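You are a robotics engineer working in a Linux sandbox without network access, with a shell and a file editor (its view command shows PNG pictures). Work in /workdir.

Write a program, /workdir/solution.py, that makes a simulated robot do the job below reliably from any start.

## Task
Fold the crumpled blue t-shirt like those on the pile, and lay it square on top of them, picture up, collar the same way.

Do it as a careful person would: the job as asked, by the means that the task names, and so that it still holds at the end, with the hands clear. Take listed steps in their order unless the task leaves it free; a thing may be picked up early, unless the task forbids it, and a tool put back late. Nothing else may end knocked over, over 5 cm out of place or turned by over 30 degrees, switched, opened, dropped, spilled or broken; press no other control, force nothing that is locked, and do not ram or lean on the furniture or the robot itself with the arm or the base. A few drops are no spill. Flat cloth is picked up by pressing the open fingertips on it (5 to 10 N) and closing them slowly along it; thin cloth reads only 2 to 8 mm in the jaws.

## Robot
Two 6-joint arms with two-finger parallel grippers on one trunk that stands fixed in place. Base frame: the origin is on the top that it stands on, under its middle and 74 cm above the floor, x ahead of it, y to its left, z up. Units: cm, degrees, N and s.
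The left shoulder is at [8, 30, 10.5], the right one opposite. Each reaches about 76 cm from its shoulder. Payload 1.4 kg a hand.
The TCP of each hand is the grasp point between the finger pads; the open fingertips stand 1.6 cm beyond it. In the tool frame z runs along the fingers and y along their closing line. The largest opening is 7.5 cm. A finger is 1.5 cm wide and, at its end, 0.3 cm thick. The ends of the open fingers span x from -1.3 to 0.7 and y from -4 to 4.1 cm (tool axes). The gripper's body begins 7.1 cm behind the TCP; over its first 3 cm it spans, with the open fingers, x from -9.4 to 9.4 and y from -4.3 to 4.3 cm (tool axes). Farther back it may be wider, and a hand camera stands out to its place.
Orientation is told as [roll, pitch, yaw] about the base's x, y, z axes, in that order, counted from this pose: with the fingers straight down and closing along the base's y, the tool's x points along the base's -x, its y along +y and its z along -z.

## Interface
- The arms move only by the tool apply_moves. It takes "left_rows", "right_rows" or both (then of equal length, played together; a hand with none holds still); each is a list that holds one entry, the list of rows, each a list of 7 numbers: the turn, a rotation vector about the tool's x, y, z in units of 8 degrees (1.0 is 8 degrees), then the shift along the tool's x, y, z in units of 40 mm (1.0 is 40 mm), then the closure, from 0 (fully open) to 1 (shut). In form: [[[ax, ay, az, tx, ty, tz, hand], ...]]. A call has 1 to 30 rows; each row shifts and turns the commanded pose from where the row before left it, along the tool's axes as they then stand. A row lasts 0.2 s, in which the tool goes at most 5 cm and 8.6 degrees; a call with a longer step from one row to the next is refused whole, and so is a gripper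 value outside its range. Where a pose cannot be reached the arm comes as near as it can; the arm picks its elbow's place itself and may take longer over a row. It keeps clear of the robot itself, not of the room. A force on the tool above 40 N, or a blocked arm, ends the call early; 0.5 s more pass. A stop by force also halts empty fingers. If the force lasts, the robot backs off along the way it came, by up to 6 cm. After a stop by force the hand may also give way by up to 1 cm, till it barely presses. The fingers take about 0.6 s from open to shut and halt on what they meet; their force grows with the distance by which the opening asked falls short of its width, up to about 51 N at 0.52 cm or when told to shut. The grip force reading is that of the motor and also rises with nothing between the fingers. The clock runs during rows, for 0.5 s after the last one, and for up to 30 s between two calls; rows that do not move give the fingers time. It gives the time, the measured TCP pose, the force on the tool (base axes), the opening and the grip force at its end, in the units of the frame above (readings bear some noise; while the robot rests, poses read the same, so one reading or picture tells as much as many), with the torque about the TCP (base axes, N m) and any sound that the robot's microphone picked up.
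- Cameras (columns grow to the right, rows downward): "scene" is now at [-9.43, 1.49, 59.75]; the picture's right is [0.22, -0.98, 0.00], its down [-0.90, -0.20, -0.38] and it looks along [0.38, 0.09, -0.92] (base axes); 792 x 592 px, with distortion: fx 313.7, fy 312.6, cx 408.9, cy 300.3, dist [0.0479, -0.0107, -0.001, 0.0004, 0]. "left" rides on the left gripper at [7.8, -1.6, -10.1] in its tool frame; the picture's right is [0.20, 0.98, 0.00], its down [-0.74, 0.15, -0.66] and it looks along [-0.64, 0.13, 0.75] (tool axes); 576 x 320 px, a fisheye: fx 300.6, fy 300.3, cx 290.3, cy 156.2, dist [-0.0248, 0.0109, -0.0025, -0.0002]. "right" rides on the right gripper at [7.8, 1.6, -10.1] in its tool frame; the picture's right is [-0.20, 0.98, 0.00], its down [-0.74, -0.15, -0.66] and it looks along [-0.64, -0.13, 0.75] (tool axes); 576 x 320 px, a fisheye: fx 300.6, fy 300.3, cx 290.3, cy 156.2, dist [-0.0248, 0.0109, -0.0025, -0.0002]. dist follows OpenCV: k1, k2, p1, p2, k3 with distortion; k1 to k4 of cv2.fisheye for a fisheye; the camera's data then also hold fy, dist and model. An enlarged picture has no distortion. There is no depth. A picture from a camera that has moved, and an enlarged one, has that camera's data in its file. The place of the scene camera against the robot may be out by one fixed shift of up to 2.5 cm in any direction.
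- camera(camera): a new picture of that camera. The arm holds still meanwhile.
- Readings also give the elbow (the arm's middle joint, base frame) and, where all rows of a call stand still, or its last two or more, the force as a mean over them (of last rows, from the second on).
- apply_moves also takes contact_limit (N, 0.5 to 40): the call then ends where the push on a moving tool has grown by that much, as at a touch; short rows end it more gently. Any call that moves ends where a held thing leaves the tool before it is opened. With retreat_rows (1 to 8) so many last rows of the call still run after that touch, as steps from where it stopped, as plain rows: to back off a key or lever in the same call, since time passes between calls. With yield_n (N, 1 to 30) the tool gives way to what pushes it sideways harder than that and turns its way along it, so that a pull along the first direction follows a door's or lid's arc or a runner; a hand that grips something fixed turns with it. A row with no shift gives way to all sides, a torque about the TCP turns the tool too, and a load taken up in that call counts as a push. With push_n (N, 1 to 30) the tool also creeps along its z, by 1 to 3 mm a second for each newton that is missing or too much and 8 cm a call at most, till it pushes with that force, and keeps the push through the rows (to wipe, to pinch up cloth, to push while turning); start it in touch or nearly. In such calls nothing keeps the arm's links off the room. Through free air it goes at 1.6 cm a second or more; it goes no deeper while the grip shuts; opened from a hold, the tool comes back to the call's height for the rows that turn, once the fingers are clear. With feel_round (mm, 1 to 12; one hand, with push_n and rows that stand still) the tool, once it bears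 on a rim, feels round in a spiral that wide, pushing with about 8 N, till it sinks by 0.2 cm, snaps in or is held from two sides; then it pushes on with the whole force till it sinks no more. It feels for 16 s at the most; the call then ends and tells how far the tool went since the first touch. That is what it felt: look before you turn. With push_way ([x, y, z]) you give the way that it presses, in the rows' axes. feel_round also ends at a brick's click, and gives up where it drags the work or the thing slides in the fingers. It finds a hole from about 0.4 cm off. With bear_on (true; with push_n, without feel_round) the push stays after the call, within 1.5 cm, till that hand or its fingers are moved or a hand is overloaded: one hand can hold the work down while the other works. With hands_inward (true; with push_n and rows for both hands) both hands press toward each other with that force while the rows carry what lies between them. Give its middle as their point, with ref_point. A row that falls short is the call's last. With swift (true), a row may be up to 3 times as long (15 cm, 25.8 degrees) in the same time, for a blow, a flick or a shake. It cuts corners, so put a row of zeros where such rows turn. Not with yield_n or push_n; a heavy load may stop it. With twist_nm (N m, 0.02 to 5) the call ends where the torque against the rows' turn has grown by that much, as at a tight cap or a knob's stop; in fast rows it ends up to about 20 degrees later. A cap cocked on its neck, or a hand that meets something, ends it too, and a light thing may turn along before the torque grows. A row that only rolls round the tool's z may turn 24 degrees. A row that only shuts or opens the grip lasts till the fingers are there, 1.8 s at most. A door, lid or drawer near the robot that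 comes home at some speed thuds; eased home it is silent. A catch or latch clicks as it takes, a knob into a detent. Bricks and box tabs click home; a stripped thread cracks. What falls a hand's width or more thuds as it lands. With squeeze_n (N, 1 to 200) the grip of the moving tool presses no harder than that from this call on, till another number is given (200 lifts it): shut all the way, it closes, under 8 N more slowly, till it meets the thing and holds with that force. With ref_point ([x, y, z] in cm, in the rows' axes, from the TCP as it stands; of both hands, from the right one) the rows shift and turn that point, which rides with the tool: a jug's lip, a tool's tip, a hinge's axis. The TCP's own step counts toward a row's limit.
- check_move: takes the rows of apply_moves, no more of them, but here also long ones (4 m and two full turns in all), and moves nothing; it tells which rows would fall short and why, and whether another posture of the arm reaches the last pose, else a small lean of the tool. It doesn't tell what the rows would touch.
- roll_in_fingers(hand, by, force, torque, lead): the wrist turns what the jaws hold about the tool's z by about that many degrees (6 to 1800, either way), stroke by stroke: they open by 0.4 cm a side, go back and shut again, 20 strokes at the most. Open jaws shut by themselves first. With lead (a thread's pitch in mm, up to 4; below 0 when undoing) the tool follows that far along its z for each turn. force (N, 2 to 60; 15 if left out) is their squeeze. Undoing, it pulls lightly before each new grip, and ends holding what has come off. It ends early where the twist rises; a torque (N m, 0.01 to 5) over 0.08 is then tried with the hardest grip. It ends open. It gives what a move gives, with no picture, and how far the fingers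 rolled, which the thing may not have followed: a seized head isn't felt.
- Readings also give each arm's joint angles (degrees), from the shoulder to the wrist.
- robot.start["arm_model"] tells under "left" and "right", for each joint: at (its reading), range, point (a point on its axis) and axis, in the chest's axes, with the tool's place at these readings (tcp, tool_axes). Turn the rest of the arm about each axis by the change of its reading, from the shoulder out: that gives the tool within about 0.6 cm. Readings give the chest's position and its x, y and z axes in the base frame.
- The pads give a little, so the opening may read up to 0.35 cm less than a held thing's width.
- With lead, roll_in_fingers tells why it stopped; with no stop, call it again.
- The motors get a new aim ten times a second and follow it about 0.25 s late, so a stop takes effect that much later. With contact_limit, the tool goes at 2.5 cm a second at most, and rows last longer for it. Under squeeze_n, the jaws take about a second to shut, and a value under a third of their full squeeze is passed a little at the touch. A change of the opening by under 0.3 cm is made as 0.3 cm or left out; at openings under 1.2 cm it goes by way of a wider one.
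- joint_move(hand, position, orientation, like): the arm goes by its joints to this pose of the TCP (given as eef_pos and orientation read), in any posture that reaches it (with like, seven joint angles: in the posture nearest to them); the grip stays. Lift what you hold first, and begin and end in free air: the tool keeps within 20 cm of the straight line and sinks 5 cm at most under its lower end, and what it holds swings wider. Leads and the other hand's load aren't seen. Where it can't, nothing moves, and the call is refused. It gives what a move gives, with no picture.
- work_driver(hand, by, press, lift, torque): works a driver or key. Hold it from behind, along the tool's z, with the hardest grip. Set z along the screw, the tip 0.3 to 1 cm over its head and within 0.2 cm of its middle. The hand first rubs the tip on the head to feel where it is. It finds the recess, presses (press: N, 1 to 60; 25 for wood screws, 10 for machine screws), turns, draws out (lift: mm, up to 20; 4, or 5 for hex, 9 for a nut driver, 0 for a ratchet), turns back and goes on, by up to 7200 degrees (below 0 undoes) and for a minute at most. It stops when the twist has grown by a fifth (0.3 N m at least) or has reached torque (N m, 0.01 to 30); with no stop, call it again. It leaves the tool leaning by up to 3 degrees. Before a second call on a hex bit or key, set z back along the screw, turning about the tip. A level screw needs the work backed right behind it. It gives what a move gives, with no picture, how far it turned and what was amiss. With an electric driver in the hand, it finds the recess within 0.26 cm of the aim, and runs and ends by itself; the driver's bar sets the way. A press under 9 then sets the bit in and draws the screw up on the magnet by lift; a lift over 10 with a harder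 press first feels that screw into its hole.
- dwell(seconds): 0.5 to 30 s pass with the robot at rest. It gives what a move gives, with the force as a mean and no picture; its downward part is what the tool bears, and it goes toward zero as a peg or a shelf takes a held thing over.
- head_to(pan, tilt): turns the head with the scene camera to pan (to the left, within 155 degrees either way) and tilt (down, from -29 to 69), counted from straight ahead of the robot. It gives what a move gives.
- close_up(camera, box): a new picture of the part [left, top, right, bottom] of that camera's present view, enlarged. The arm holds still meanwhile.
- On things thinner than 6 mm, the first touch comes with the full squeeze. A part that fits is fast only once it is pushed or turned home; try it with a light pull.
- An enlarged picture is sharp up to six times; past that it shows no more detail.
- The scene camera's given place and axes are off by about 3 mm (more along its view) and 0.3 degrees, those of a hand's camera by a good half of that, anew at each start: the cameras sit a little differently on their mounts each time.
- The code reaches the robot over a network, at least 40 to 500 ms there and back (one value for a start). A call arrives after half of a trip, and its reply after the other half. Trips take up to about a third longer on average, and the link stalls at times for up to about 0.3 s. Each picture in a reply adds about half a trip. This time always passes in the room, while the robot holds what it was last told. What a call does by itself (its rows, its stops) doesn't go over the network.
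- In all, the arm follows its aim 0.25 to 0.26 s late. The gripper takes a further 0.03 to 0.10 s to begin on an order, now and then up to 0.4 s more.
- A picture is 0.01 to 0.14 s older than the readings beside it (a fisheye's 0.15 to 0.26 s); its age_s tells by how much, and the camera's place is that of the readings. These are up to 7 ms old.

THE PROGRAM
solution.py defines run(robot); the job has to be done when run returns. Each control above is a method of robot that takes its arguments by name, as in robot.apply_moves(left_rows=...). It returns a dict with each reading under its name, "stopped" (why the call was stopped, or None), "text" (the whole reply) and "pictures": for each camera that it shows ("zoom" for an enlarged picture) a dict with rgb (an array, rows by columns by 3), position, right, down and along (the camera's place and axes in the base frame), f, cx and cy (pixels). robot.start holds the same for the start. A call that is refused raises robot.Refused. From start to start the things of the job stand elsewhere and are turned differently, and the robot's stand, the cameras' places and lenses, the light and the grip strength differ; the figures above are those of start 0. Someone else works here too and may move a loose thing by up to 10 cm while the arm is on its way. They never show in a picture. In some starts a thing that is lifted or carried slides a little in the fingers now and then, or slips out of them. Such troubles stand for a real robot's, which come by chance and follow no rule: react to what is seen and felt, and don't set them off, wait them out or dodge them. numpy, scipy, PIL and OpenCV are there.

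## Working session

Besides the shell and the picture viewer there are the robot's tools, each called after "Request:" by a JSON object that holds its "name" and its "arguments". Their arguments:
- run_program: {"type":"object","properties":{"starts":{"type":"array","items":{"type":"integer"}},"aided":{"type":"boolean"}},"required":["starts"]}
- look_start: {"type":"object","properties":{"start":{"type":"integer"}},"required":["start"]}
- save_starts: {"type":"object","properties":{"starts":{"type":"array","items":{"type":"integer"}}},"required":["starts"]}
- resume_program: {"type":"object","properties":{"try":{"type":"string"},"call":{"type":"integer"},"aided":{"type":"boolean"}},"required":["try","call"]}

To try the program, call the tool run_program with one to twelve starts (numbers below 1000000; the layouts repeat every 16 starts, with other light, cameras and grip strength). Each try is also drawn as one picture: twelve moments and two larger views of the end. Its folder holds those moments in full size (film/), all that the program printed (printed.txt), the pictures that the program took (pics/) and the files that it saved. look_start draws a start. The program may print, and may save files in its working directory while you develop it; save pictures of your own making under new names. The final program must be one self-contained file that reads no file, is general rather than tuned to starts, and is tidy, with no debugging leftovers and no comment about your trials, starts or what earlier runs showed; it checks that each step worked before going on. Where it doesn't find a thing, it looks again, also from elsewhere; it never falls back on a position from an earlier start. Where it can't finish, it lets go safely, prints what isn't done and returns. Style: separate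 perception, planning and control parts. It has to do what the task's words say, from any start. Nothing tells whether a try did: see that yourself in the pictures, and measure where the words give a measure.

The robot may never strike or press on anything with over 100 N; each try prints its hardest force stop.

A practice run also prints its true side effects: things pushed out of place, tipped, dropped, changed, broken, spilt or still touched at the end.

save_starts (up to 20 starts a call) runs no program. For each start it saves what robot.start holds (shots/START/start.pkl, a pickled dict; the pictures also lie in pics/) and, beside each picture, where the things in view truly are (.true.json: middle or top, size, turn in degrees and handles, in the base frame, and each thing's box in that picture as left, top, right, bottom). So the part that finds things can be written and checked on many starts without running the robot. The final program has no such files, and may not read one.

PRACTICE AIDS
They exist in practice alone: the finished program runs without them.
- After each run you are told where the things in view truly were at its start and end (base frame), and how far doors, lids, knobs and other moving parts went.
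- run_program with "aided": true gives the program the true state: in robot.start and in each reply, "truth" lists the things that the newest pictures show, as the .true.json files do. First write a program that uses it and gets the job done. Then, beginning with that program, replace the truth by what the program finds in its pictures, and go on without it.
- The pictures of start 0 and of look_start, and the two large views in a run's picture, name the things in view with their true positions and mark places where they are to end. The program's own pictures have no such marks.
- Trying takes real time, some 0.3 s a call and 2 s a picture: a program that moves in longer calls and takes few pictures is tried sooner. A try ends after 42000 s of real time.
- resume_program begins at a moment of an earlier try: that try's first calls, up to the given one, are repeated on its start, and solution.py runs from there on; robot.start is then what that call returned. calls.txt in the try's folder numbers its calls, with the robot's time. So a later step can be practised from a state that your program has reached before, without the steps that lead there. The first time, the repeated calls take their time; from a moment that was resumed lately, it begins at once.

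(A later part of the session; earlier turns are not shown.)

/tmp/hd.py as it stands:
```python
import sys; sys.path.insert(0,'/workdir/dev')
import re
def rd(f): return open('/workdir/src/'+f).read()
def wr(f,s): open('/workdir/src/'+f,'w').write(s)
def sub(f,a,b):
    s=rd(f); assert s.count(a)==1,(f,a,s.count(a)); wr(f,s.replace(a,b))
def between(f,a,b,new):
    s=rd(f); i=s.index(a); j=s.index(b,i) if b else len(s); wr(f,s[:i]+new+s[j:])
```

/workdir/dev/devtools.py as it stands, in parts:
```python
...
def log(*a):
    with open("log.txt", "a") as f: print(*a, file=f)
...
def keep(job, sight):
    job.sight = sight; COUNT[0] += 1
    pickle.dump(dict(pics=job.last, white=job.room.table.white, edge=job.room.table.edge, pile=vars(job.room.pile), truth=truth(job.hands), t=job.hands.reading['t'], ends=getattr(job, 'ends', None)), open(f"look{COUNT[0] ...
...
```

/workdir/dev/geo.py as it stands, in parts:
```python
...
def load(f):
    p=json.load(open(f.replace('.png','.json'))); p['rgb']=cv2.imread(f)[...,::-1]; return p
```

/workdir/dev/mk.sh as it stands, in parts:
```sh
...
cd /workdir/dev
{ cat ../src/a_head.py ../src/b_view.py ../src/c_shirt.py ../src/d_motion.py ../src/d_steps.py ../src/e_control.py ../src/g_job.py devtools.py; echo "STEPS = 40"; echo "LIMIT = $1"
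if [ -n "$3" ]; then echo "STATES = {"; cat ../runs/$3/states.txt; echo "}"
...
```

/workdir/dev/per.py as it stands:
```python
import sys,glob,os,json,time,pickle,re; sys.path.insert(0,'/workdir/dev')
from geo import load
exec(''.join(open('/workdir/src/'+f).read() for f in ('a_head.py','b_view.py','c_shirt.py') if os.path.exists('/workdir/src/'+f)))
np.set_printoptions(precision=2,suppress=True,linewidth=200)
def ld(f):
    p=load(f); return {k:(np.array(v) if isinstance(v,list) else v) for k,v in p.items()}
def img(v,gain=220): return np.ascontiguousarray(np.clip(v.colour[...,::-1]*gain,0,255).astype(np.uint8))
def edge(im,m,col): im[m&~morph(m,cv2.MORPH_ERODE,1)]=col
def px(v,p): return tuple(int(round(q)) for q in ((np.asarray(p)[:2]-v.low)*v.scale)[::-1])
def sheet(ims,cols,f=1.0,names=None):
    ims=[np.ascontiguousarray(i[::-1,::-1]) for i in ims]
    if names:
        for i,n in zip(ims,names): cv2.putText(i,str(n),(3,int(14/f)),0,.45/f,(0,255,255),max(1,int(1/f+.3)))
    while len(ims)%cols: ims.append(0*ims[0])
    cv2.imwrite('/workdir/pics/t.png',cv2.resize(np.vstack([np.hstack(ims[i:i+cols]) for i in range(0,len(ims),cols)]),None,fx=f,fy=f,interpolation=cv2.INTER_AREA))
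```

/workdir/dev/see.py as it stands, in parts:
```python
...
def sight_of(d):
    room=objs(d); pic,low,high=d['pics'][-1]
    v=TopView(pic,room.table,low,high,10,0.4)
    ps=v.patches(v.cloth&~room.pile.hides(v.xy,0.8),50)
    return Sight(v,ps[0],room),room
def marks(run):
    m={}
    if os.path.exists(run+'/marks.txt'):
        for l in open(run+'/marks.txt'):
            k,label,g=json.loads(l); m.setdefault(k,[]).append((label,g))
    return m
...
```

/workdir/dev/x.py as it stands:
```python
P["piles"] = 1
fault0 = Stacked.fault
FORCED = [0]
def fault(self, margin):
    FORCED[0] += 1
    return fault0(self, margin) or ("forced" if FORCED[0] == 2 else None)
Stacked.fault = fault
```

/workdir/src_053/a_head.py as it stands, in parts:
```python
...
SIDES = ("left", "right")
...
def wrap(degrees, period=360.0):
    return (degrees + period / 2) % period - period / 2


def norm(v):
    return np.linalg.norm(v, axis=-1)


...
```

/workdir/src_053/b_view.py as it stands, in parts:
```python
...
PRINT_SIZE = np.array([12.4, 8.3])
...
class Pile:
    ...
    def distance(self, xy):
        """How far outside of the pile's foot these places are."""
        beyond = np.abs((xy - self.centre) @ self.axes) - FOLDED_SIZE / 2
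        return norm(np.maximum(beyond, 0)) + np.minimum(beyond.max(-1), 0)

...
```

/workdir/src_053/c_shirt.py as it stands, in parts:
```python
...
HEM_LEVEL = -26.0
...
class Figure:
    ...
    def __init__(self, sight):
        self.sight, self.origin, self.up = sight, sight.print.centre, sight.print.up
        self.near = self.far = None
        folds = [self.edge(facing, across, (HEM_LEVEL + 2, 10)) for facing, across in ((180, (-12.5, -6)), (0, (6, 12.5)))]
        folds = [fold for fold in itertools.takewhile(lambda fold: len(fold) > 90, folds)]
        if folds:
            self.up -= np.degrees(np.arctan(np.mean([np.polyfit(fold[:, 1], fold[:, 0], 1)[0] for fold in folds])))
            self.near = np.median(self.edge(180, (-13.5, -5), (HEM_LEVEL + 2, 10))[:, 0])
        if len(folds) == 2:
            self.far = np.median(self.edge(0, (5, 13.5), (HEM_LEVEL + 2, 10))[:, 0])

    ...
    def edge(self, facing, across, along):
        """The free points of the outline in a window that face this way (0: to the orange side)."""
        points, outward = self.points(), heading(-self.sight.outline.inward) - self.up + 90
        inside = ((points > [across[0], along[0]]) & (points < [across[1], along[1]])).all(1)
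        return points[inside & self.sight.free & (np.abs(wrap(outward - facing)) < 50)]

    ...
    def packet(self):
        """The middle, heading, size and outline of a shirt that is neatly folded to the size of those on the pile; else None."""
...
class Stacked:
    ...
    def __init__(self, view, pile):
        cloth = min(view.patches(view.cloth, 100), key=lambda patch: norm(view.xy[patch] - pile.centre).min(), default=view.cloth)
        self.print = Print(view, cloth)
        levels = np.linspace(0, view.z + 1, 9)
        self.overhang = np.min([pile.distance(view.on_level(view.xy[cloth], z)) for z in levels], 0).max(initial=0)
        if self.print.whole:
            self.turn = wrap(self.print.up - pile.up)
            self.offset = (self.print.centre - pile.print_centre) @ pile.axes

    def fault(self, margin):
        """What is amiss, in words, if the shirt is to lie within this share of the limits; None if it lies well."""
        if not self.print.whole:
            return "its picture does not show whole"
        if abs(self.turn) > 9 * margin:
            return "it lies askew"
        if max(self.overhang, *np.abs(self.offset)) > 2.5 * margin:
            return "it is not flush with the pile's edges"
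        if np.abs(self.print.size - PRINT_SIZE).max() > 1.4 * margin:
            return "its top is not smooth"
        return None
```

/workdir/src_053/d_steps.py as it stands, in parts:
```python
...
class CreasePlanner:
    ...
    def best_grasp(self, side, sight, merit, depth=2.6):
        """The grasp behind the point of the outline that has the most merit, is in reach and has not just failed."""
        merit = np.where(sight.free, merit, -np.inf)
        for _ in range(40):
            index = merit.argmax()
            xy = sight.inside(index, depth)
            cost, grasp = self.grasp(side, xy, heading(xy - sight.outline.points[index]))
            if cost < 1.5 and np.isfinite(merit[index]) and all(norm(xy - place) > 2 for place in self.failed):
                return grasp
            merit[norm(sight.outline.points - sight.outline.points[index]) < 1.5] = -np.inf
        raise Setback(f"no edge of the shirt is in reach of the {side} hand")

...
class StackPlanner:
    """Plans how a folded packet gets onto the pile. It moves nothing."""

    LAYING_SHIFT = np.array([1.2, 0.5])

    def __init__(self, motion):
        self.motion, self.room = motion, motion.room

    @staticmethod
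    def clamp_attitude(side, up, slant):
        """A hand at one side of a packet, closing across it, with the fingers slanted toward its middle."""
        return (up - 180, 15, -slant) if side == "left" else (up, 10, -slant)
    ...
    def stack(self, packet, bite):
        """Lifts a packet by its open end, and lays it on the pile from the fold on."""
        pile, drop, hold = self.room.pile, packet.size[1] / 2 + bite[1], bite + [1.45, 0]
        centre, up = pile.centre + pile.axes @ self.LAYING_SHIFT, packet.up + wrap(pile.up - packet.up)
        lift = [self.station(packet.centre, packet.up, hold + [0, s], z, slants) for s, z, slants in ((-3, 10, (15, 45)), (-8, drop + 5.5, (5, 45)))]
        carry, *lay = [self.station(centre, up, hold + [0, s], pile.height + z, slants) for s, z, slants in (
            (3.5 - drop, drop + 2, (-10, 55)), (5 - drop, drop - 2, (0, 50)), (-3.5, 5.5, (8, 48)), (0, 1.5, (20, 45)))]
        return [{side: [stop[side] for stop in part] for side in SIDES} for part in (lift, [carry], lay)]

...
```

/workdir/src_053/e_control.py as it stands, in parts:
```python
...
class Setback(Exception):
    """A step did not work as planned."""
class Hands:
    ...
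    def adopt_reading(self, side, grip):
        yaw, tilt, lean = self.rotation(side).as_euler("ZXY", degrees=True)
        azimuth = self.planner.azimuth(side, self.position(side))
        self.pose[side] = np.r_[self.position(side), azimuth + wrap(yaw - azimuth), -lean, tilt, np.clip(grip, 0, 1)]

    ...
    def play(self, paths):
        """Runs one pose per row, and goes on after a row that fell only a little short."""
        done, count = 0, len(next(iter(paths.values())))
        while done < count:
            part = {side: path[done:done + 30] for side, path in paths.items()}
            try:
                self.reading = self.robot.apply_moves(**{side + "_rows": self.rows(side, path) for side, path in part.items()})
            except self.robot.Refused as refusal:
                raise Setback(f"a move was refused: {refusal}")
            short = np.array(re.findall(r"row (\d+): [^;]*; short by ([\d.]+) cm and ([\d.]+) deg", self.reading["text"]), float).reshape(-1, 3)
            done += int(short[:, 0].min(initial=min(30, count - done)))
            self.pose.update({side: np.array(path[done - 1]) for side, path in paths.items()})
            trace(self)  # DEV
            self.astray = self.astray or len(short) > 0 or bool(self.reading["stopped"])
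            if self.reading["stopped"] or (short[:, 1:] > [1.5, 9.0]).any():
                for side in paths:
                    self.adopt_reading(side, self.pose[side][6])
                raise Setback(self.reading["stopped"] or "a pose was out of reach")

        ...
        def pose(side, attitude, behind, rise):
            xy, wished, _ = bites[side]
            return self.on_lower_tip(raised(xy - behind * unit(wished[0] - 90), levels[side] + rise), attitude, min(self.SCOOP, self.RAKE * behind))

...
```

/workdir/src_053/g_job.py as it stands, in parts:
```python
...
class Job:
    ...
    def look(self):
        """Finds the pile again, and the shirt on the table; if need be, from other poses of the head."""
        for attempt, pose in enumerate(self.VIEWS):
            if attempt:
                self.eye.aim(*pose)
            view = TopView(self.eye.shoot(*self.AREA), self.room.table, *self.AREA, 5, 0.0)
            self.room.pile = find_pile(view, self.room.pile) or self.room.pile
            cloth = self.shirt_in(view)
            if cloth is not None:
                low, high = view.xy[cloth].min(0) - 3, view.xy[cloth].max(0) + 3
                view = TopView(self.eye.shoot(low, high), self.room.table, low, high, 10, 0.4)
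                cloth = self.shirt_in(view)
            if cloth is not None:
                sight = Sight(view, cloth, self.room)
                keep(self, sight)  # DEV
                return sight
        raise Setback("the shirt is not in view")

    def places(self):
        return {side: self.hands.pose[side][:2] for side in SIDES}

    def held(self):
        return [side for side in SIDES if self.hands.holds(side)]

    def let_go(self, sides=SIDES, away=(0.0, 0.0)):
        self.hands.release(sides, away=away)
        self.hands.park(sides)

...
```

```bash
cd /workdir; cat > /tmp/t3.py <<'EOF'
import sys
args=sys.argv[1:]; sys.argv=sys.argv[:1]
src=open('/workdir/dev/see.py').read().split("if __name__")[0]; exec(src)
np.set_printoptions(precision=1,suppress=True,linewidth=200)
out=[]
for pat in args:
  for r in sorted(glob.glob('/workdir/runs/'+pat)):
    M=marks(r); st=eval('{'+open(r+'/states.txt').read()+'}')
    for k in sorted(M):
      if M[k][0][0] not in('tail','held','heldhem','apex'): continue
      d=pickle.load(open(f'{r}/look{k:02d}.pkl','rb')); t=max((t for t in st if float(t)<=d['t']+1e-6),key=float); S,room=sight_of(d)
      for s in SIDES:
        p=np.array(st[t][s])
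        if p[6]>.95: out.append((round(float(norm(S.outline.points-p[:2]).min()),1),r[-11:],k,s[0],M[k][0][0]))
out.sort(); print(len(out),out[-14:])
EOF
python3 /tmp/t3.py '053_*' '046_*'
```

```text
238 [(1.5, '053_start90', 3, 'r', 'held'), (1.5, '053_start90', 4, 'r', 'apex'), (1.6, '053_start83', 3, 'l', 'heldhem'), (1.6, '053_start89', 3, 'r', 'held'), (1.6, '053_start89', 4, 'r', 'apex'), (1.6, '053_start89', 13, 'l', 'held'), (1.7, '053_start89', 15, 'l', 'held'), (24.5, '053_start80', 9, 'r', 'tail'), (25.0, '053_start80', 7, 'r', 'held'), (25.0, '053_start80', 8, 'r', 'apex'), (28.2, '053_start80', 13, 'r', 'held'), (29.6, '053_start80', 11, 'r', 'apex'), (30.2, '053_start80', 10, 'r', 'held'), (33.2, '053_start80', 12, 'r', 'tail')]
```

```bash
cd /workdir; cat > /tmp/e2.py <<'EOF'
exec(open('/tmp/hd.py').read())
sub('c_shirt.py','((180, (-12.5, -6)), (0, (6, 12.5)))]\n        folds = [fold for fold in itertools.takewhile(lambda fold: len(fold) > 90, folds)]','((180, (-12.5, -3.5)), (0, (3.5, 12.5)))]\n        folds = list(itertools.takewhile(lambda fold: len(fold) > 90, folds))')
sub('c_shirt.py','self.edge(180, (-13.5, -5), (HEM_LEVEL + 2, 10))','self.edge(180, (-13.5, -2), (HEM_LEVEL + 2, 10))')
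sub('c_shirt.py','self.edge(0, (5, 13.5), (HEM_LEVEL + 2, 10))','self.edge(0, (2, 13.5), (HEM_LEVEL + 2, 10))')
sub('c_shirt.py','np.linspace(0, view.z + 1, 9)','np.linspace(0, view.z + 0.5, 12)')
sub('c_shirt.py','abs(self.turn) > 9 * margin','abs(self.turn) > 10 * margin')
sub('d_steps.py','LAYING_SHIFT = np.array([1.2, 0.5])','LAYING_SHIFT, LAYING_TURN = np.array([0.8, 0.6]), 4.0')
sub('d_steps.py','packet.up + wrap(pile.up - packet.up)\n','packet.up + wrap(pile.up + self.LAYING_TURN - packet.up)\n')
sub('d_steps.py','''            if cost < 1.5 and np.isfinite(merit[index]) and all(norm(xy - place) > 2 for place in self.failed):''','''            clear = self.room.pile.distance(xy) > self.PILE_GAP and all(norm(xy - place) > 2 for place in self.failed)
            if cost < 1.5 and np.isfinite(merit[index]) and clear:''')
sub('e_control.py','''                    self.adopt_reading(side, self.pose[side][6])
''','''                    lost = f"({side} hand): the held thing left" in self.reading["text"]
                    self.adopt_reading(side, min(self.pose[side][6], 0.9 if lost else 1.0))
''')
sub('g_job.py','''                keep(self, sight)  # DEV
                return sight
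        raise Setback("the shirt is not in view")
''','''                keep(self, sight)  # DEV
                self.confirm_holds(sight)
                return sight
        raise Setback("the shirt is not in view")

    def confirm_holds(self, sight):
        """Opens a hand that feels full although the shirt is seen to lie elsewhere."""
        empty = [side for side in self.held() if norm(sight.outline.points - self.places()[side]).min() > 8]
        if empty:
            self.let_go(empty)
            raise Setback("a hand has lost the shirt")
''')
EOF
python3 /tmp/e2.py; cat dev/per.py | head -5; python3 /tmp/t1.py '053_start83' '053_start91' '046_start72' '046_start64' 2>&1 | cut -c1-260; python3 dev/st.py '053_*' '046_*'
```

```text
import sys,glob,os,json,time,pickle,re; sys.path.insert(0,'/workdir/dev')
from geo import load
exec(''.join(open('/workdir/src/'+f).read() for f in ('a_head.py','b_view.py','c_shirt.py') if os.path.exists('/workdir/src/'+f)))
np.set_printoptions(precision=2,suppress=True,linewidth=200)
def ld(f):
053_start83 6 loose tail near -6.7 n 116 min -7.6 up 83.0 87.5 edge [-7.3 -6.7 -5.9 -6.5 -7.2] size [10.6  8.2] True H [[-0.4, -25.0], [13.4, -25.0], [22.7, 5.2], [8.1, 6.2]]
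053_start91 10 loose tail near -7.0 n 138 min -9.0 up 81.3 87.0 edge [-7.3 -7.  -6.9 -7.  -7.1] size [11.6  8.3] True H [[-2.4, -26.0], [12.1, -26.4], [22.9, 4.0], [7.9, 7.6]]
053_start91 17 loose tail near -7.0 n 138 min -8.1 up 81.8 87.8 edge [-7.5 -6.8 -7.1 -7.2 -6.9] size [11.4  8.4] True H [[-0.3, -25.7], [12.4, -26.5], [23.6, 3.7], [8.5, 7.2]]
046_start72 8 loose tail near -6.8 n 136 min -7.7 up 85.2 89.1 edge [-7.  -6.8 -6.7 -6.8 -6.9] size [11.7  8.4] True H [[-0.7, -27.2], [13.6, -26.1], [24.2, 5.3], [8.7, 7.2]]
046_start64 8 tuck strip near -6.1 n 105 min -7.3 up 90.0 90.0 edge [-6.4 -6.1 -6.  -5.5 -6.6] size [11.   8.5] True H [[-0.8, -27.7], [14.6, -25.1], [22.0, 3.3], [5.5, 5.3]]
/053_start81 11 True over 1.7 turn -8.6 off [0.26 0.42] size [12.77  7.68] | true c [ 0.85 -0.77] corners [[-6.9, 10.2], [-9.5, -9.5], [8.9, -10.7], [10.1, 8.7]] top 7.7
/053_start82 11 True over 2.5 turn 2.2 off [ 0.43 -0.28] size [11.62  8.  ] | true c [ 1.25 -1.93] corners [[10.9, 6.5], [-8.8, 8.4], [-8.5, -10.7], [9.1, -11.3]] top 8.5
/053_start84 11 True over 1.2 turn -3.0 off [ 0.73 -0.25] size [12.67  7.96] | true c [ 1.02 -0.85] corners [[-6.8, 10.2], [-9.7, -9.0], [8.9, -11.2], [11.6, 7.5]] top 7.6
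/053_start85 11 True over 0.0 turn -7.2 off [-0.   -0.75] size [11.97  7.96] | true c [ 0.04 -1.59] corners [[-8.2, 9.1], [-9.9, -10.1], [7.3, -12.1], [9.6, 8.2]] top 7.4
/053_start86 11 True over 1.9 turn -1.6 off [ 0.51 -0.82] size [12.49  7.89] | true c [ 1.05 -0.83] corners [[-6.5, 9.8], [-8.7, -9.4], [8.9, -10.5], [10.5, 9.1]] top 7.6
/053_start87 9 True over 1.1 turn -7.0 off [-0.23 -1.41] size [12.02  7.29] | true c [ 0.34 -1.25] corners [[-8.4, 10.0], [-9.7, -9.5], [7.6, -11.6], [10.5, 6.7]] top 7.8
/053_start88 11 True over 1.1 turn -2.1 off [ 0.21 -0.51] size [12.58  7.97] | true c [ 0.77 -1.23] corners [[10.9, 7.8], [-8.4, 8.9], [-7.8, -10.9], [9.5, -10.8]] top 7.6
/053_start89 11 True over 0.4 turn -7.0 off [-0.09 -1.06] size [12.3   7.68] | true c [ 0.02 -1.38] corners [[-9.1, 8.0], [-9.5, -10.4], [7.5, -11.6], [9.6, 7.0]] top 7.5
/053_start90 11 True over 0.1 turn 0.0 off [0.55 0.55] size [12.31  7.96] | true c [ 0.33 -0.57] corners [[9.8, 9.7], [-11.0, 7.9], [-9.1, -9.7], [9.2, -10.6]] top 7.3
/046_start64 11 True over 0.5 turn -2.2 off [-2.35 -1.41] size [12.4   8.26] | true c [-1.11 -1.78] corners [[-9.2, 8.8], [-11.2, -10.8], [6.1, -12.2], [9.2, 6.9]] top 7.9
/046_start65 11 True over 0.0 turn 2.8 off [-1.98 -0.97] size [12.33  7.86] | true c [-0.86 -1.2 ] corners [[8.9, 8.2], [-10.2, 8.6], [-9.5, -11.2], [7.5, -10.5]] top 8.4
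/046_start67 9 True over 0.0 turn -1.3 off [-2.01 -1.3 ] size [12.43  7.91] | true c [-0.5  -1.65] corners [[6.9, 8.6], [-9.6, 9.0], [-10.6, -10.5], [7.7, -11.4]] top 8.0
/046_start68 11 True over 0.5 turn 0.9 off [-3.68 -0.87] size [11.79  8.34] | true c [-1.35 -1.69] corners [[9.4, 5.7], [-8.0, 11.3], [-10.9, -10.7], [6.7, -11.8]] top 8.5
/046_start78 9 True over 1.5 turn -4.0 off [-4.59 -0.3 ] size [12.6  8.1] | true c [-2.77 -1.62] corners [[-8.9, 11.9], [-13.3, -9.8], [4.9, -11.6], [10.3, 5.6]] top 7.4
```

```bash
cd /workdir; cat > /tmp/e3.py <<'EOF'
exec(open('/tmp/hd.py').read())
sub('c_shirt.py','''        if max(self.overhang, *np.abs(self.offset)) > 2.5 * margin:
            return "it is not flush with the pile's edges"
        if np.abs(self.print.size - PRINT_SIZE).max() > 1.4 * margin:''','''        if self.overhang > 2.0 * margin or np.abs(self.offset).max() > 2.5 * margin:
            return "it is not flush with the pile's edges"
        if (np.abs(self.print.size - PRINT_SIZE) / [1.1, 1.7]).max() > margin:''')
EOF
python3 /tmp/e3.py; echo 'P["piles"] = 1' > dev/x.py; bash dev/mk.sh 700 x.py; python3 dev/m3.py 0 046_start64:1,2,3,4,5,6,7,8,9,10 2>&1 | tail -12; rm -rf src_054; cp -r src src_054
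```

```text
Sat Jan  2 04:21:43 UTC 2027
[stack>move] t=209.8 w=17 | l [53.  21.  17.2] a[-42  28   5] w0.7 | r [44.2 11.9 17.2] a[138  12 -45] w0.7 
[park>move] t=215.2 w=17 | l [24.9 34.7 20.5] a[14 20  0] w4.0 | r [ 25.5 -30.   20.5] a[ 0 20  0] w4.0 
cpu 0.2
cpu 1.1
cpu 2.5
cpu 0.2
cpu 2.0
cpu 4.6
cpu 1.3
cpu 0.4
cpu 1.4
cpu 2.4
```

Request:
{"name": "run_program", "arguments": {"starts": [45,92,94,95,96,97,98,99,100,104,105,112], "aided": true}}

```text
start 45: the program ran to its end; ended at 724 s after 417 calls; force stops 0; side effects: shirt pile was pushed out of place; picture: runs/054_start45/film.png
truly, at the start (base frame, cm): blue t-shirt middle [30.7, -16.6, 2.4], its own corners (two of the hem, then the upper outer ends) [[27.7, -16.1, 0.1], [29.3, -18.1, 0.1], [36.2, -16.4, 0.1], [26.1, -23.4, 0.7]], the middle of its top edge [33.1, -11.0, 1.0], 23% lying open; folded blue t-shirt middle [70.5, -14.9, 3.1], turned 1.0 degrees; folded blue t-shirt middle [71.3, -15.0, 1.0], turned -1.0 degrees
truly, at the end (base frame, cm): blue t-shirt middle [26.9, 2.6, 0.6], its own corners (two of the hem, then the upper outer ends) [[22.3, -18.5, 0.2], [37.9, -19.9, 1.2], [46.8, 12.5, 0.8], [29.8, 14.2, 0.2]], the middle of its top edge [23.2, 22.3, 0.2], 69% lying open; folded blue t-shirt middle [54.5, 20.1, 3.1], turned 33.0 degrees; folded blue t-shirt middle [55.2, 19.2, 1.0], turned 30.0 degrees
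Not done: the shirt is not folded and on the pile; stopped in row 2 (left hand): the arm was blocked (arm near the other arm); the commanded pose is now the measured one.

start 92: the program ran to its end; ended at 705 s after 423 calls; force stops 0; side effects: none; picture: runs/054_start92/film.png
truly, at the start (base frame, cm): blue t-shirt middle [30.0, 8.8, 2.4], its own corners (two of the hem, then the upper outer ends) [[27.6, 7.0, 0.1], [30.0, 6.7, 0.1], [33.6, 12.9, 0.1], [31.7, 0.8, 0.7]], the middle of its top edge [27.6, 14.4, 1.0], 23% lying open; folded blue t-shirt middle [53.3, 32.3, 3.1], turned 46.0 degrees; folded blue t-shirt middle [54.0, 32.8, 1.0], turned 44.0 degrees
truly, at the end (base frame, cm): blue t-shirt middle [23.5, 3.2, 0.9], its own corners (two of the hem, then the upper outer ends) [[20.7, -18.3, 0.2], [24.0, -19.1, 0.3], [22.8, 14.3, 0.5], [29.8, 13.3, 0.1]], the middle of its top edge [25.6, 23.1, 0.2], 49% lying open; folded blue t-shirt middle [53.3, 32.2, 3.1], turned 46.0 degrees; folded blue t-shirt middle [54.0, 32.8, 1.0], turned 44.0 degrees
Not done: the shirt is not folded and on the pile.

start 94: the program ran to its end; ended at 238 s after 138 calls; force stops 0; side effects: none; picture: runs/054_start94/film.png
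truly, at the start (base frame, cm): blue t-shirt middle [19.0, 5.9, 2.4], its own corners (two of the hem, then the upper outer ends) [[16.6, 4.1, 0.1], [19.0, 3.8, 0.1], [22.8, 9.8, 0.1], [20.5, -2.2, 0.7]], the middle of its top edge [16.8, 11.5, 1.0], 23% lying open; folded blue t-shirt middle [46.2, 25.2, 3.1], turned 46.0 degrees; folded blue t-shirt middle [46.9, 25.7, 1.0], turned 44.0 degrees
truly, at the end (base frame, cm): blue t-shirt middle [47.3, 24.0, 5.3], its own corners (two of the hem, then the upper outer ends) [[37.7, 26.5, 5.0], [48.4, 38.0, 4.2], [43.4, 27.7, 5.7], [45.0, 28.0, 4.6]], the middle of its top edge [37.2, 30.7, 4.4], 31% lying open; folded blue t-shirt middle [46.2, 25.2, 3.1], turned 46.0 degrees; folded blue t-shirt middle [46.8, 25.7, 1.0], turned 44.0 degrees
Done: the shirt lies folded on the pile.

start 95: the program ran to its end; ended at 537 s after 348 calls; force stops 0; side effects: none; picture: runs/054_start95/film.png
truly, at the start (base frame, cm): blue t-shirt middle [25.3, 0.3, 2.4], its own corners (two of the hem, then the upper outer ends) [[24.9, -2.7, 0.1], [26.8, -1.0, 0.1], [24.8, 5.8, 0.1], [32.3, -4.0, 0.7]], the middle of its top edge [19.6, 2.5, 1.0], 23% lying open; folded blue t-shirt middle [46.2, 25.2, 3.1], turned 46.0 degrees; folded blue t-shirt middle [46.9, 25.7, 1.0], turned 44.0 degrees
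truly, at the end (base frame, cm): blue t-shirt middle [47.0, 24.3, 5.4], its own corners (two of the hem, then the upper outer ends) [[38.9, 30.0, 4.6], [43.8, 33.1, 4.9], [42.3, 27.8, 5.4], [44.3, 28.7, 4.8]], the middle of its top edge [38.4, 32.5, 4.3], 28% lying open; folded blue t-shirt middle [46.3, 25.2, 3.1], turned 46.0 degrees; folded blue t-shirt middle [46.9, 25.7, 1.0], turned 44.0 degrees
Done: the shirt lies folded on the pile.

start 96: the program ran to its end; ended at 716 s after 397 calls; force stops 0; side effects: shirt is still touched; picture: runs/054_start96/film.png
truly, at the start (base frame, cm): blue t-shirt middle [20.4, -3.6, 2.4], its own corners (two of the hem, then the upper outer ends) [[18.2, -5.6, 0.1], [20.7, -5.6, 0.1], [23.6, 0.8, 0.1], [22.9, -11.4, 0.7]], the middle of its top edge [17.5, 1.7, 1.0], 23% lying open; folded blue t-shirt middle [42.7, 21.7, 3.1], turned 46.0 degrees; folded blue t-shirt middle [43.3, 22.2, 1.0], turned 44.0 degrees
truly, at the end (base frame, cm): blue t-shirt middle [21.0, 1.4, 1.4], its own corners (two of the hem, then the upper outer ends) [[16.2, 13.3, 0.2], [9.4, 10.2, 0.2], [14.7, -14.7, 3.1], [41.1, 5.1, 0.1]], the middle of its top edge [23.4, -11.1, 0.2], 49% lying open; folded blue t-shirt middle [42.6, 21.6, 3.1], turned 46.0 degrees; folded blue t-shirt middle [43.3, 22.2, 1.0], turned 44.0 degrees
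Not done: the shirt is not folded and on the pile.

start 97: the program ran to its end; ended at 270 s after 158 calls; force stops 0; side effects: none; picture: runs/054_start97/film.png
truly, at the start (base frame, cm): blue t-shirt middle [26.2, -1.0, 2.4], its own corners (two of the hem, then the upper outer ends) [[25.0, -3.8, 0.1], [27.2, -2.8, 0.1], [27.3, 4.3, 0.1], [31.7, -7.2, 0.7]], the middle of its top edge [21.3, 2.6, 1.0], 24% lying open; folded blue t-shirt middle [46.2, 25.2, 3.1], turned 46.0 degrees; folded blue t-shirt middle [46.9, 25.7, 1.0], turned 44.0 degrees
truly, at the end (base frame, cm): blue t-shirt middle [46.9, 24.5, 5.4], its own corners (two of the hem, then the upper outer ends) [[37.9, 28.9, 5.0], [43.2, 33.8, 5.1], [41.9, 29.1, 4.7], [47.3, 29.8, 5.1]], the middle of its top edge [37.4, 31.7, 4.3], 28% lying open; folded blue t-shirt middle [46.2, 25.2, 3.1], turned 46.0 degrees; folded blue t-shirt middle [46.9, 25.7, 1.0], turned 44.0 degrees
Done: the shirt lies folded on the pile.

start 98: the program ran to its end; ended at 313 s after 169 calls; force stops 1, the hardest at 40 N; side effects: none; picture: runs/054_start98/film.png
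truly, at the start (base frame, cm): blue t-shirt middle [15.9, -4.8, 2.4], its own corners (two of the hem, then the upper outer ends) [[14.4, -7.5, 0.1], [16.8, -6.7, 0.1], [17.5, 0.4, 0.1], [20.7, -11.5, 0.7]], the middle of its top edge [11.5, -0.7, 1.0], 23% lying open; folded blue t-shirt middle [42.7, 21.7, 3.1], turned 46.0 degrees; folded blue t-shirt middle [43.3, 22.2, 1.0], turned 44.0 degrees
truly, at the end (base frame, cm): blue t-shirt middle [44.2, 20.5, 5.4], its own corners (two of the hem, then the upper outer ends) [[35.6, 24.5, 4.3], [41.2, 30.3, 5.1], [43.8, 23.0, 4.7], [42.3, 18.4, 6.6]], the middle of its top edge [34.8, 28.3, 4.5], 28% lying open; folded blue t-shirt middle [42.7, 21.6, 3.1], turned 46.0 degrees; folded blue t-shirt middle [43.3, 22.2, 1.0], turned 44.0 degrees
Done: the shirt lies folded on the pile.

start 99: the program ran to its end; ended at 272 s after 159 calls; force stops 0; side effects: none; picture: runs/054_start99/film.png
truly, at the start (base frame, cm): blue t-shirt middle [18.0, 1.6, 2.4], its own corners (two of the hem, then the upper outer ends) [[17.0, -1.2, 0.1], [19.2, 0.0, 0.1], [18.7, 7.0, 0.1], [24.0, -4.0, 0.7]], the middle of its top edge [12.9, 4.9, 1.0], 23% lying open; folded blue t-shirt middle [46.2, 25.2, 3.1], turned 46.0 degrees; folded blue t-shirt middle [46.9, 25.7, 1.0], turned 44.0 degrees
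truly, at the end (base frame, cm): blue t-shirt middle [48.0, 25.2, 5.3], its own corners (two of the hem, then the upper outer ends) [[37.1, 29.3, 4.6], [45.7, 37.1, 5.4], [43.6, 27.8, 5.7], [46.9, 29.6, 4.7]], the middle of its top edge [38.4, 30.7, 4.3], 29% lying open; folded blue t-shirt middle [46.2, 25.2, 3.1], turned 46.0 degrees; folded blue t-shirt middle [46.9, 25.7, 1.0], turned 44.0 degrees
Done: the shirt lies folded on the pile.

start 100: the program ran to its end; ended at 317 s after 156 calls; force stops 0; side effects: none; picture: runs/054_start100/film.png
truly, at the start (base frame, cm): blue t-shirt middle [17.6, -1.0, 2.4], its own corners (two of the hem, then the upper outer ends) [[16.1, -3.6, 0.1], [18.5, -2.9, 0.1], [19.4, 4.2, 0.1], [22.3, -7.8, 0.7]], the middle of its top edge [13.3, 3.2, 1.0], 24% lying open; folded blue t-shirt middle [46.2, 25.2, 3.1], turned 46.0 degrees; folded blue t-shirt middle [46.9, 25.7, 1.0], turned 44.0 degrees
truly, at the end (base frame, cm): blue t-shirt middle [47.0, 24.6, 5.3], its own corners (two of the hem, then the upper outer ends) [[36.2, 28.4, 5.1], [44.9, 36.8, 5.2], [42.7, 28.7, 5.1], [44.6, 29.3, 4.6]], the middle of its top edge [37.6, 30.6, 4.5], 28% lying open; folded blue t-shirt middle [46.2, 25.2, 3.1], turned 46.0 degrees; folded blue t-shirt middle [46.9, 25.7, 1.0], turned 44.0 degrees
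Done: the shirt lies folded on the pile.

start 104: the program ran to its end; ended at 35 s after 48 calls; force stops 0; side effects: none; picture: runs/054_start104/film.png
truly, at the start (base frame, cm): blue t-shirt middle [32.6, 6.7, 2.4], its own corners (two of the hem, then the upper outer ends) [[31.2, 4.1, 0.1], [33.6, 4.9, 0.1], [34.2, 11.9, 0.1], [37.5, 0.1, 0.7]], the middle of its top edge [28.2, 10.8, 1.0], 23% lying open; folded blue t-shirt middle [53.3, 32.3, 3.1], turned 46.0 degrees; folded blue t-shirt middle [54.0, 32.8, 1.0], turned 44.0 degrees
truly, at the end (base frame, cm): blue t-shirt middle [32.6, 6.7, 2.4], its own corners (two of the hem, then the upper outer ends) [[31.2, 4.1, 0.1], [33.6, 4.9, 0.1], [34.2, 11.9, 0.1], [37.5, 0.1, 0.7]], the middle of its top edge [28.2, 10.8, 1.0], 23% lying open; folded blue t-shirt middle [53.3, 32.3, 3.1], turned 46.0 degrees; folded blue t-shirt middle [54.0, 32.8, 1.0], turned 44.0 degrees
Not done: the shirt is not folded and on the pile.

start 105: the program ran to its end; ended at 708 s after 369 calls; force stops 0; side effects: shirt is still touched; picture: runs/054_start105/film.png
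truly, at the start (base frame, cm): blue t-shirt middle [33.7, 6.9, 2.4], its own corners (two of the hem, then the upper outer ends) [[32.5, 4.2, 0.1], [34.8, 5.2, 0.1], [34.9, 12.3, 0.1], [39.2, 0.7, 0.7]], the middle of its top edge [28.9, 10.6, 1.0], 23% lying open; folded blue t-shirt middle [53.3, 32.3, 3.1], turned 46.0 degrees; folded blue t-shirt middle [54.0, 32.8, 1.0], turned 44.0 degrees
truly, at the end (base frame, cm): blue t-shirt middle [15.2, 2.5, 2.5], its own corners (two of the hem, then the upper outer ends) [[16.7, 21.2, 0.5], [18.6, 19.1, 1.6], [13.5, -8.2, 0.4], [19.3, 4.4, 2.2]], the middle of its top edge [14.4, -14.7, 0.2], 25% lying open; folded blue t-shirt middle [53.3, 32.3, 3.1], turned 46.0 degrees; folded blue t-shirt middle [54.0, 32.8, 1.0], turned 44.0 degrees
Not done: the shirt is not folded and on the pile.

start 112: the program ran to its end; ended at 719 s after 366 calls; force stops 0; side effects: shirt is still touched; picture: runs/054_start112/film.png
truly, at the start (base frame, cm): blue t-shirt middle [20.4, -3.6, 2.4], its own corners (two of the hem, then the upper outer ends) [[18.2, -5.6, 0.1], [20.7, -5.6, 0.1], [23.6, 0.8, 0.1], [22.9, -11.4, 0.7]], the middle of its top edge [17.5, 1.7, 1.0], 23% lying open; folded blue t-shirt middle [42.7, 21.7, 3.1], turned 46.0 degrees; folded blue t-shirt middle [43.3, 22.2, 1.0], turned 44.0 degrees
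truly, at the end (base frame, cm): blue t-shirt middle [16.0, 7.0, 1.3], its own corners (two of the hem, then the upper outer ends) [[18.2, -10.4, 0.5], [7.9, -11.6, 0.5], [15.3, 10.8, 3.2], [24.7, 1.3, 0.3]], the middle of its top edge [20.9, 23.7, 0.2], 41% lying open; folded blue t-shirt middle [42.7, 21.6, 3.1], turned 46.0 degrees; folded blue t-shirt middle [43.3, 22.2, 1.0], turned 44.0 degrees
Not done: the shirt is not folded and on the pile.
```

```bash
cd /workdir; cat > dev/sq.sh <<'EOF'
#!/bin/bash
# sq.sh glob : step sequences and checks
cd /workdir
for r in runs/$1; do echo $r $(cat $r/marks.txt 2>/dev/null | python3 -c "
import sys,json
print(' '.join(f'{json.loads(l)[0]}:{json.loads(l)[1]}' for l in sys.stdin))"); grep -h -E "SETBACK|   packet|   strip|   fault|== .* (review|loose)" $r/log.txt | sed "s/np.float64//g; s/<[^>]*>//g; s/array//g; s/{'print.*'overhang/over/; s/{'stripes.*'size/size/; s/loose {.*}/loose/" | sed -E 's/([0-9]\.[0-9]{2})[0-9]+/\1/g' | cut -c1-170; done
EOF
bash dev/sq.sh '054_*'
```

```text
runs/054_start100 1:loose 2:tail 3:held 4:apex 5:heldhem 6:hem 7:tuck 8:tuck 9:strip 10:packet 11:review
== 1 loose t 5.6
   strip [ -7.9   8.7 -26.6  16.6   1.6]
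   packet [-9. -5.] [10.5 17.3] 1.83 22.70 87.73
== 11 review {} t 314.3
   fault None over': (0.88), 'turn': (1.86), 'offset': ([-0.4, -0.3])} size': ([11.8,  7.8])}
runs/054_start104
SETBACK no edge of the shirt is in reach of the right hand
SETBACK no edge of the shirt is in reach of the right hand
SETBACK no edge of the shirt is in reach of the right hand
SETBACK no edge of the shirt is in reach of the right hand
SETBACK no edge of the shirt is in reach of the right hand
SETBACK no edge of the shirt is in reach of the right hand
SETBACK no edge of the shirt is in reach of the right hand
SETBACK no edge of the shirt is in reach of the right hand
runs/054_start105 1:loose 2:tail 3:held 4:apex 5:heldhem 6:hem 7:tuck 8:tuck 9:loose 10:tail 11:held 12:apex 13:held 14:apex 15:held 16:apex 17:heldhem 18:hem 19:loose 20:tail 21:held 22:apex 23:held 24:apex 25:held 26:tail 27:held 28:apex 29:held 30:apex 31:held 32:tail 33:held 34:apex 35:held 35:end
== 1 loose t 4.9
   strip [ -7.5   9.4 -26.1  16.3   2.3]
== 9 loose t 198.2
== 19 loose t 385.5
runs/054_start112 1:loose 2:tail 3:held 4:apex 5:heldhem 6:hem 7:tuck 8:tuck 9:strip 10:packet 11:packet 12:loose 13:tail 14:tail 15:held 16:tail 17:held 18:tail 19:held 20:tail 21:held 22:tail 23:held 24:tail 25:held 26:apex 27:held 28:apex 29:held 30:apex 31:held 32:apex 33:held 34:tail 34:end
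== 1 loose t 5.4
   strip [ -8.6   8.9 -26.6  16.9   0.9]
   packet [-9.3 -5.2] [11.1 18.1] 1.40 22.98 92.30
SETBACK the fingers missed some layers of the packet
   packet [-9.  -5.2] [10.8 18.1] 0.96 21.16 88.88
SETBACK the fingers missed some layers of the packet
== 12 loose t 271.1
runs/054_start45 1:loose 2:loose 3:tail 4:held 5:apex 6:heldhem 7:hem 8:tuck 9:tuck 10:strip 11:packet 12:review 12:off 13:tail 14:tail 15:held 16:apex 17:again 18:held 19:apex 20:heldhem 21:apex 22:held 23:tail 24:held 25:apex 26:heldhem 27:hem 28:tuck 28:end
== 1 loose t 96.2
SETBACK the fingers caught too many layers
== 2 loose t 115.2
SETBACK a pose was out of reach
   strip [ -8.9   7.6 -26.9  16.8   1.1]
   packet [-9.6 -5.6] [ 9.  17.6] 1.33 21.22 87.76
== 12 review {} t 400.1
   fault it is not flush with the pile's edges over': (1.41), 'turn': (4.27), 'offset': ([1.9, 0.6])} size': ([12.4,  7.7])}
SETBACK a pose was out of reach
runs/054_start92 1:loose 2:loose 3:tail 4:held 5:apex 6:heldhem 7:hem 8:tuck 9:tuck 10:strip 11:packet 12:review 12:off 13:tail 14:held 15:apex 16:held 17:tail 18:held 19:tail 20:held 21:apex 22:held 23:apex 24:held 25:tail 26:again 27:held 28:apex 29:held 30:apex 31:held 32:apex 33:heldhem 34:hem 35:tuck 36:tuck 36:end
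== 1 loose t 4.3
SETBACK the fingers caught too many layers
== 2 loose t 22.1
   strip [ -8.8   8.1 -27.   16.7   1.5]
   packet [-10.1  -5.1] [10.3 17.1] 1.27 22.31 83.75
== 12 review {} t 281.0
   fault it lies askew over': (1.01), 'turn': (13.08), 'offset': ([1. , 1.2])} size': ([12.8,  7.4])}
runs/054_start94 1:loose 2:tail 3:heldhem 4:hem 5:tuck 6:tuck 7:strip 8:packet 9:review
== 1 loose t 4.7
   strip [ -9.4   8.6 -27.1  16.7   0.9]
   packet [-10.5  -6.2] [10.2 17.4] 0.89 22.30 85.63
== 9 review {} t 236.9
   fault None over': (0.82), 'turn': (5.70), 'offset': ([-0.4,  0.3])} size': ([12.1,  7.9])}
runs/054_start95 1:loose 2:tail 3:held 4:apex 5:heldhem 6:hem 7:tuck 8:tuck 9:strip 10:packet 11:review 11:off 12:tail 13:tail 14:tail 15:held 16:apex 17:held 18:apex 19:heldhem 20:hem 21:tuck 22:tuck 23:strip 24:packet 25:review
== 1 loose t 4.2
   strip [ -8.3   8.9 -27.   16.5   1.5]
   packet [-9.2 -4.9] [10.4 17.7] 1.59 22.54 82.45
== 11 review {} t 233.4
   fault it is not flush with the pile's edges over': (2.47), 'turn': (-0.74), 'offset': ([ 0.2, -1.3])} size': ([12.2,  7.9])}
   strip [ -8.3   8.1 -26.6  16.7   1.7]
   packet [-9.4 -5.1] [10.  17.7] 0.83 20.70 90.47
== 25 review {} t 536.4
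   fault None over': (0.0), 'turn': (-4.49), 'offset': ([-0.5, -0.7])} size': ([12.2,  7.9])}
runs/054_start96 1:loose 2:tail 3:held 4:apex 5:heldhem 6:hem 7:tuck 8:tuck 9:loose 10:tail 11:again 12:held 13:apex 14:held 15:apex 16:held 17:apex 18:held 19:apex 20:held 21:tail 22:heldhem 23:apex 24:held 25:apex 26:held 27:apex 28:held 29:apex 30:held 31:tail 32:held 33:apex 34:held 35:tail 36:held 37:apex 38:held 38:end
== 1 loose t 5.1
   strip [ -9.    7.3 -25.6  16.7   2.5]
== 9 loose t 194.2
runs/054_start97 1:loose 2:tail 3:held 4:apex 5:heldhem 6:hem 7:tuck 8:tuck 9:strip 10:packet 11:review
== 1 loose t 4.6
   strip [ -7.4   8.4 -26.3  16.7   1.2]
   packet [-8.8 -5.1] [10.2 17.4] 1.74 21.64 90.04
== 11 review {} t 268.9
   fault None over': (0.54), 'turn': (0.74), 'offset': ([-0.9, -0.3])} size': ([11.7,  7.9])}
runs/054_start98 1:loose 2:tail 3:held 4:apex 5:heldhem 6:hem 7:tuck 8:tuck 9:strip 10:packet 11:packet 12:review
== 1 loose t 4.8
   strip [ -7.2   9.9 -26.8  16.7   0.7]
   packet [-8.6 -5.9] [10.9 17.5] 1.71 22.77 94.91
SETBACK stopped in row 11 (right hand): the force on the tool passed its limit at 40 N (the readings are from after the stop); the commanded pose is now the measured one
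   packet [-8.1 -5.8] [ 9.9 16.9] 1.16 19.54 92.31
== 12 review {} t 311.5
   fault None over': (0.60), 'turn': (-0.11), 'offset': ([-0.4, -0.3])} size': ([12. ,  7.7])}
runs/054_start99 1:loose 2:tail 3:held 4:apex 5:heldhem 6:hem 7:tuck 8:tuck 9:strip 10:packet 11:review
== 1 loose t 4.3
   strip [ -7.8   9.8 -26.8  16.6   1. ]
   packet [-8.4 -4.7] [11.3 17.4] 1.15 21.71 88.54
== 11 review {} t 270.8
   fault None over': (0.64), 'turn': (-0.36), 'offset': ([-0.7, -1. ])} size': ([12.1,  7.8])}
```

```bash
cd /workdir; python3 dev/st.py '054_*'
```

```text
/054_start45 12 True over 1.4 turn 4.3 off [1.94 0.57] size [12.39  7.68] | true c [ 1.2  -0.37] corners [[10.2, 11.3], [-8.4, 9.3], [-6.3, -10.3], [10.2, -9.3]] top 8.0
/054_start92 12 True over 1.0 turn 13.1 off [1.03 1.18] size [12.77  7.44] | true c [0.46 0.58] corners [[10.1, 10.4], [-10.7, 8.3], [-7.7, -9.8], [9.5, -8.5]] top 7.7
/054_start94 9 True over 0.8 turn 5.7 off [-0.39  0.34] size [12.14  7.93] | true c [-0.32 -1.09] corners [[9.8, 8.7], [-10.9, 9.0], [-8.9, -11.5], [9.4, -9.5]] top 7.5
/054_start95 11 True over 2.5 turn -0.7 off [ 0.22 -1.28] size [12.19  7.88] | true c [ 1.15 -1.3 ] corners [[8.7, 8.7], [-8.1, 8.4], [-8.0, -11.1], [10.5, -10.4]] top 8.3
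/054_start95 25 True over 0.0 turn -4.5 off [-0.48 -0.72] size [12.22  7.88] | true c [-0.12 -0.96] corners [[-8.8, 9.2], [-9.8, -9.8], [7.6, -11.4], [9.5, 8.7]] top 7.5
/054_start97 11 True over 0.5 turn 0.7 off [-0.86 -0.29] size [11.74  7.91] | true c [-0.09 -0.94] corners [[8.7, 9.6], [-8.9, 8.6], [-8.8, -10.5], [7.5, -10.5]] top 7.8
/054_start98 12 True over 0.6 turn -0.1 off [-0.43 -0.34] size [12.01  7.74] | true c [-0.07 -1.54] corners [[9.0, 7.9], [-8.6, 9.4], [-8.2, -11.4], [8.7, -10.9]] top 7.6
/054_start99 11 True over 0.6 turn -0.4 off [-0.74 -0.99] size [12.14  7.77] | true c [ 1.01 -1.11] corners [[10.6, 8.7], [-9.5, 8.0], [-8.4, -10.3], [9.5, -10.9]] top 7.3
054_start100 11 True over 0.9 turn 1.9 off [-0.42 -0.34] size [11.76  7.82] | true c [ 0.05 -0.36] corners [[9.9, 9.6], [-7.4, 11.3], [-8.8, -9.9], [9.6, -9.5]] top 8.2
```

View /workdir/pics/t.png

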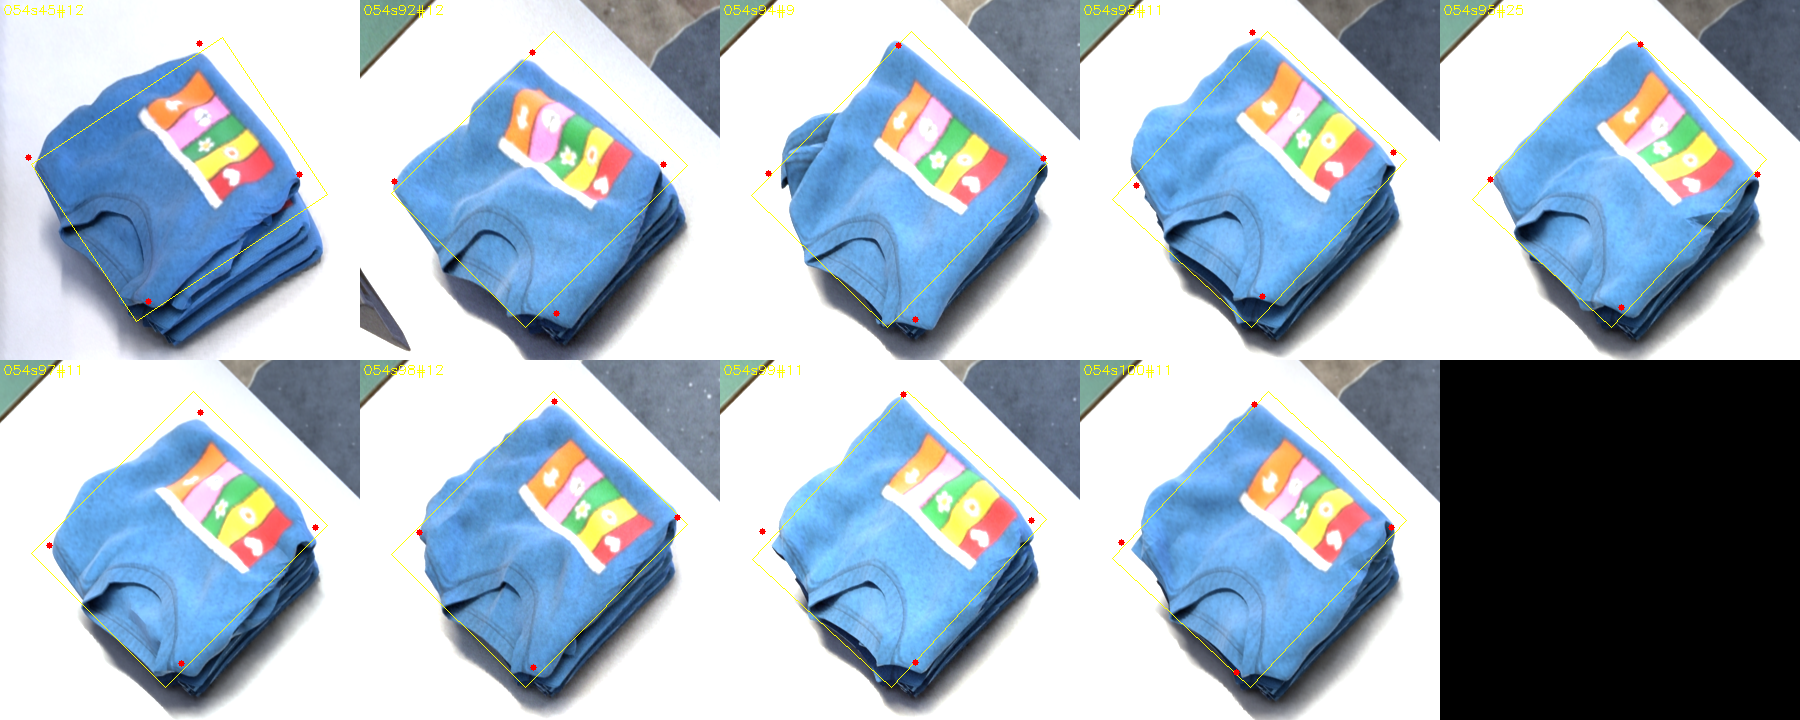

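```bash
cd /workdir; python3 dev/see.py 8 4 054_start96:7,8,9,10,11,12,13,14,15,16,17,18,19,20,21,22,23,24,25,26,27,28,29,30,31,32,33,34,35,36,37,38; cat runs/054_start104/log.txt | head -8 | cut -c1-250
```

```text
[park>move] t=3.1 w=2 | l [25.3 34.7 20.5] e[0.3 0.  0. ] a[14 20  0] F0.6 w4.0 | r [ 25.8 -29.9  20.7] e[0.3 0.1 0.2] a[ 0 20  0] F2.5 w4.0  PILE [([53.3, 32.3, 3.1], 46.0), ([54.0, 32.8, 1.0], 44.0)]
      H[[31.2,4.1,0.1],[33.6,4.9,0.1]] S[[34.2,11.9,0.1],[37.5,0.1,0.7]] N[28.2,10.8,1.0] open 0.23 top 6.8 C[[30.3,18.2,0.2],[23.9,-1.8,2.7],[33.2,-6.2,1.2],[41.3,12.9,1.2]]
[do>survey] t=4.0 w=3 | l [25.3 34.7 20.5] e[0.3 0.  0. ] a[14 20  0] F0.5 w4.0 | r [ 25.8 -29.9  20.7] e[0.3 0.1 0.2] a[ 0 20  0] F0.2 w4.0  PILE [([53.3, 32.3, 3.1], 46.0), ([54.0, 32.8, 1.0], 44.0)]
      H[[31.2,4.1,0.1],[33.6,4.9,0.1]] S[[34.2,11.9,0.1],[37.5,0.1,0.7]] N[28.2,10.8,1.0] open 0.23 top 6.8 C[[30.3,18.2,0.2],[23.9,-1.8,2.7],[33.2,-6.2,1.2],[41.3,12.9,1.2]]
[do>survey] t=4.8 w=3 | l [25.3 34.7 20.5] e[0.3 0.  0. ] a[14 20  0] F1.0 w4.0 | r [ 25.8 -29.9  20.7] e[0.3 0.1 0.2] a[ 0 20  0] F1.8 w4.0  PILE [([53.3, 32.3, 3.1], 46.0), ([54.0, 32.8, 1.0], 44.0)]
      H[[31.2,4.1,0.1],[33.6,4.9,0.1]] S[[34.2,11.9,0.1],[37.5,0.1,0.7]] N[28.2,10.8,1.0] open 0.23 top 6.8 C[[30.3,18.2,0.2],[23.9,-1.8,2.7],[33.2,-6.2,1.2],[41.3,12.9,1.2]]
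   pile [53.8 32.2] 135.90405357612482 4.2 0.3829872353662846
   handy 0.006767659151805332 25.924069558520426
```

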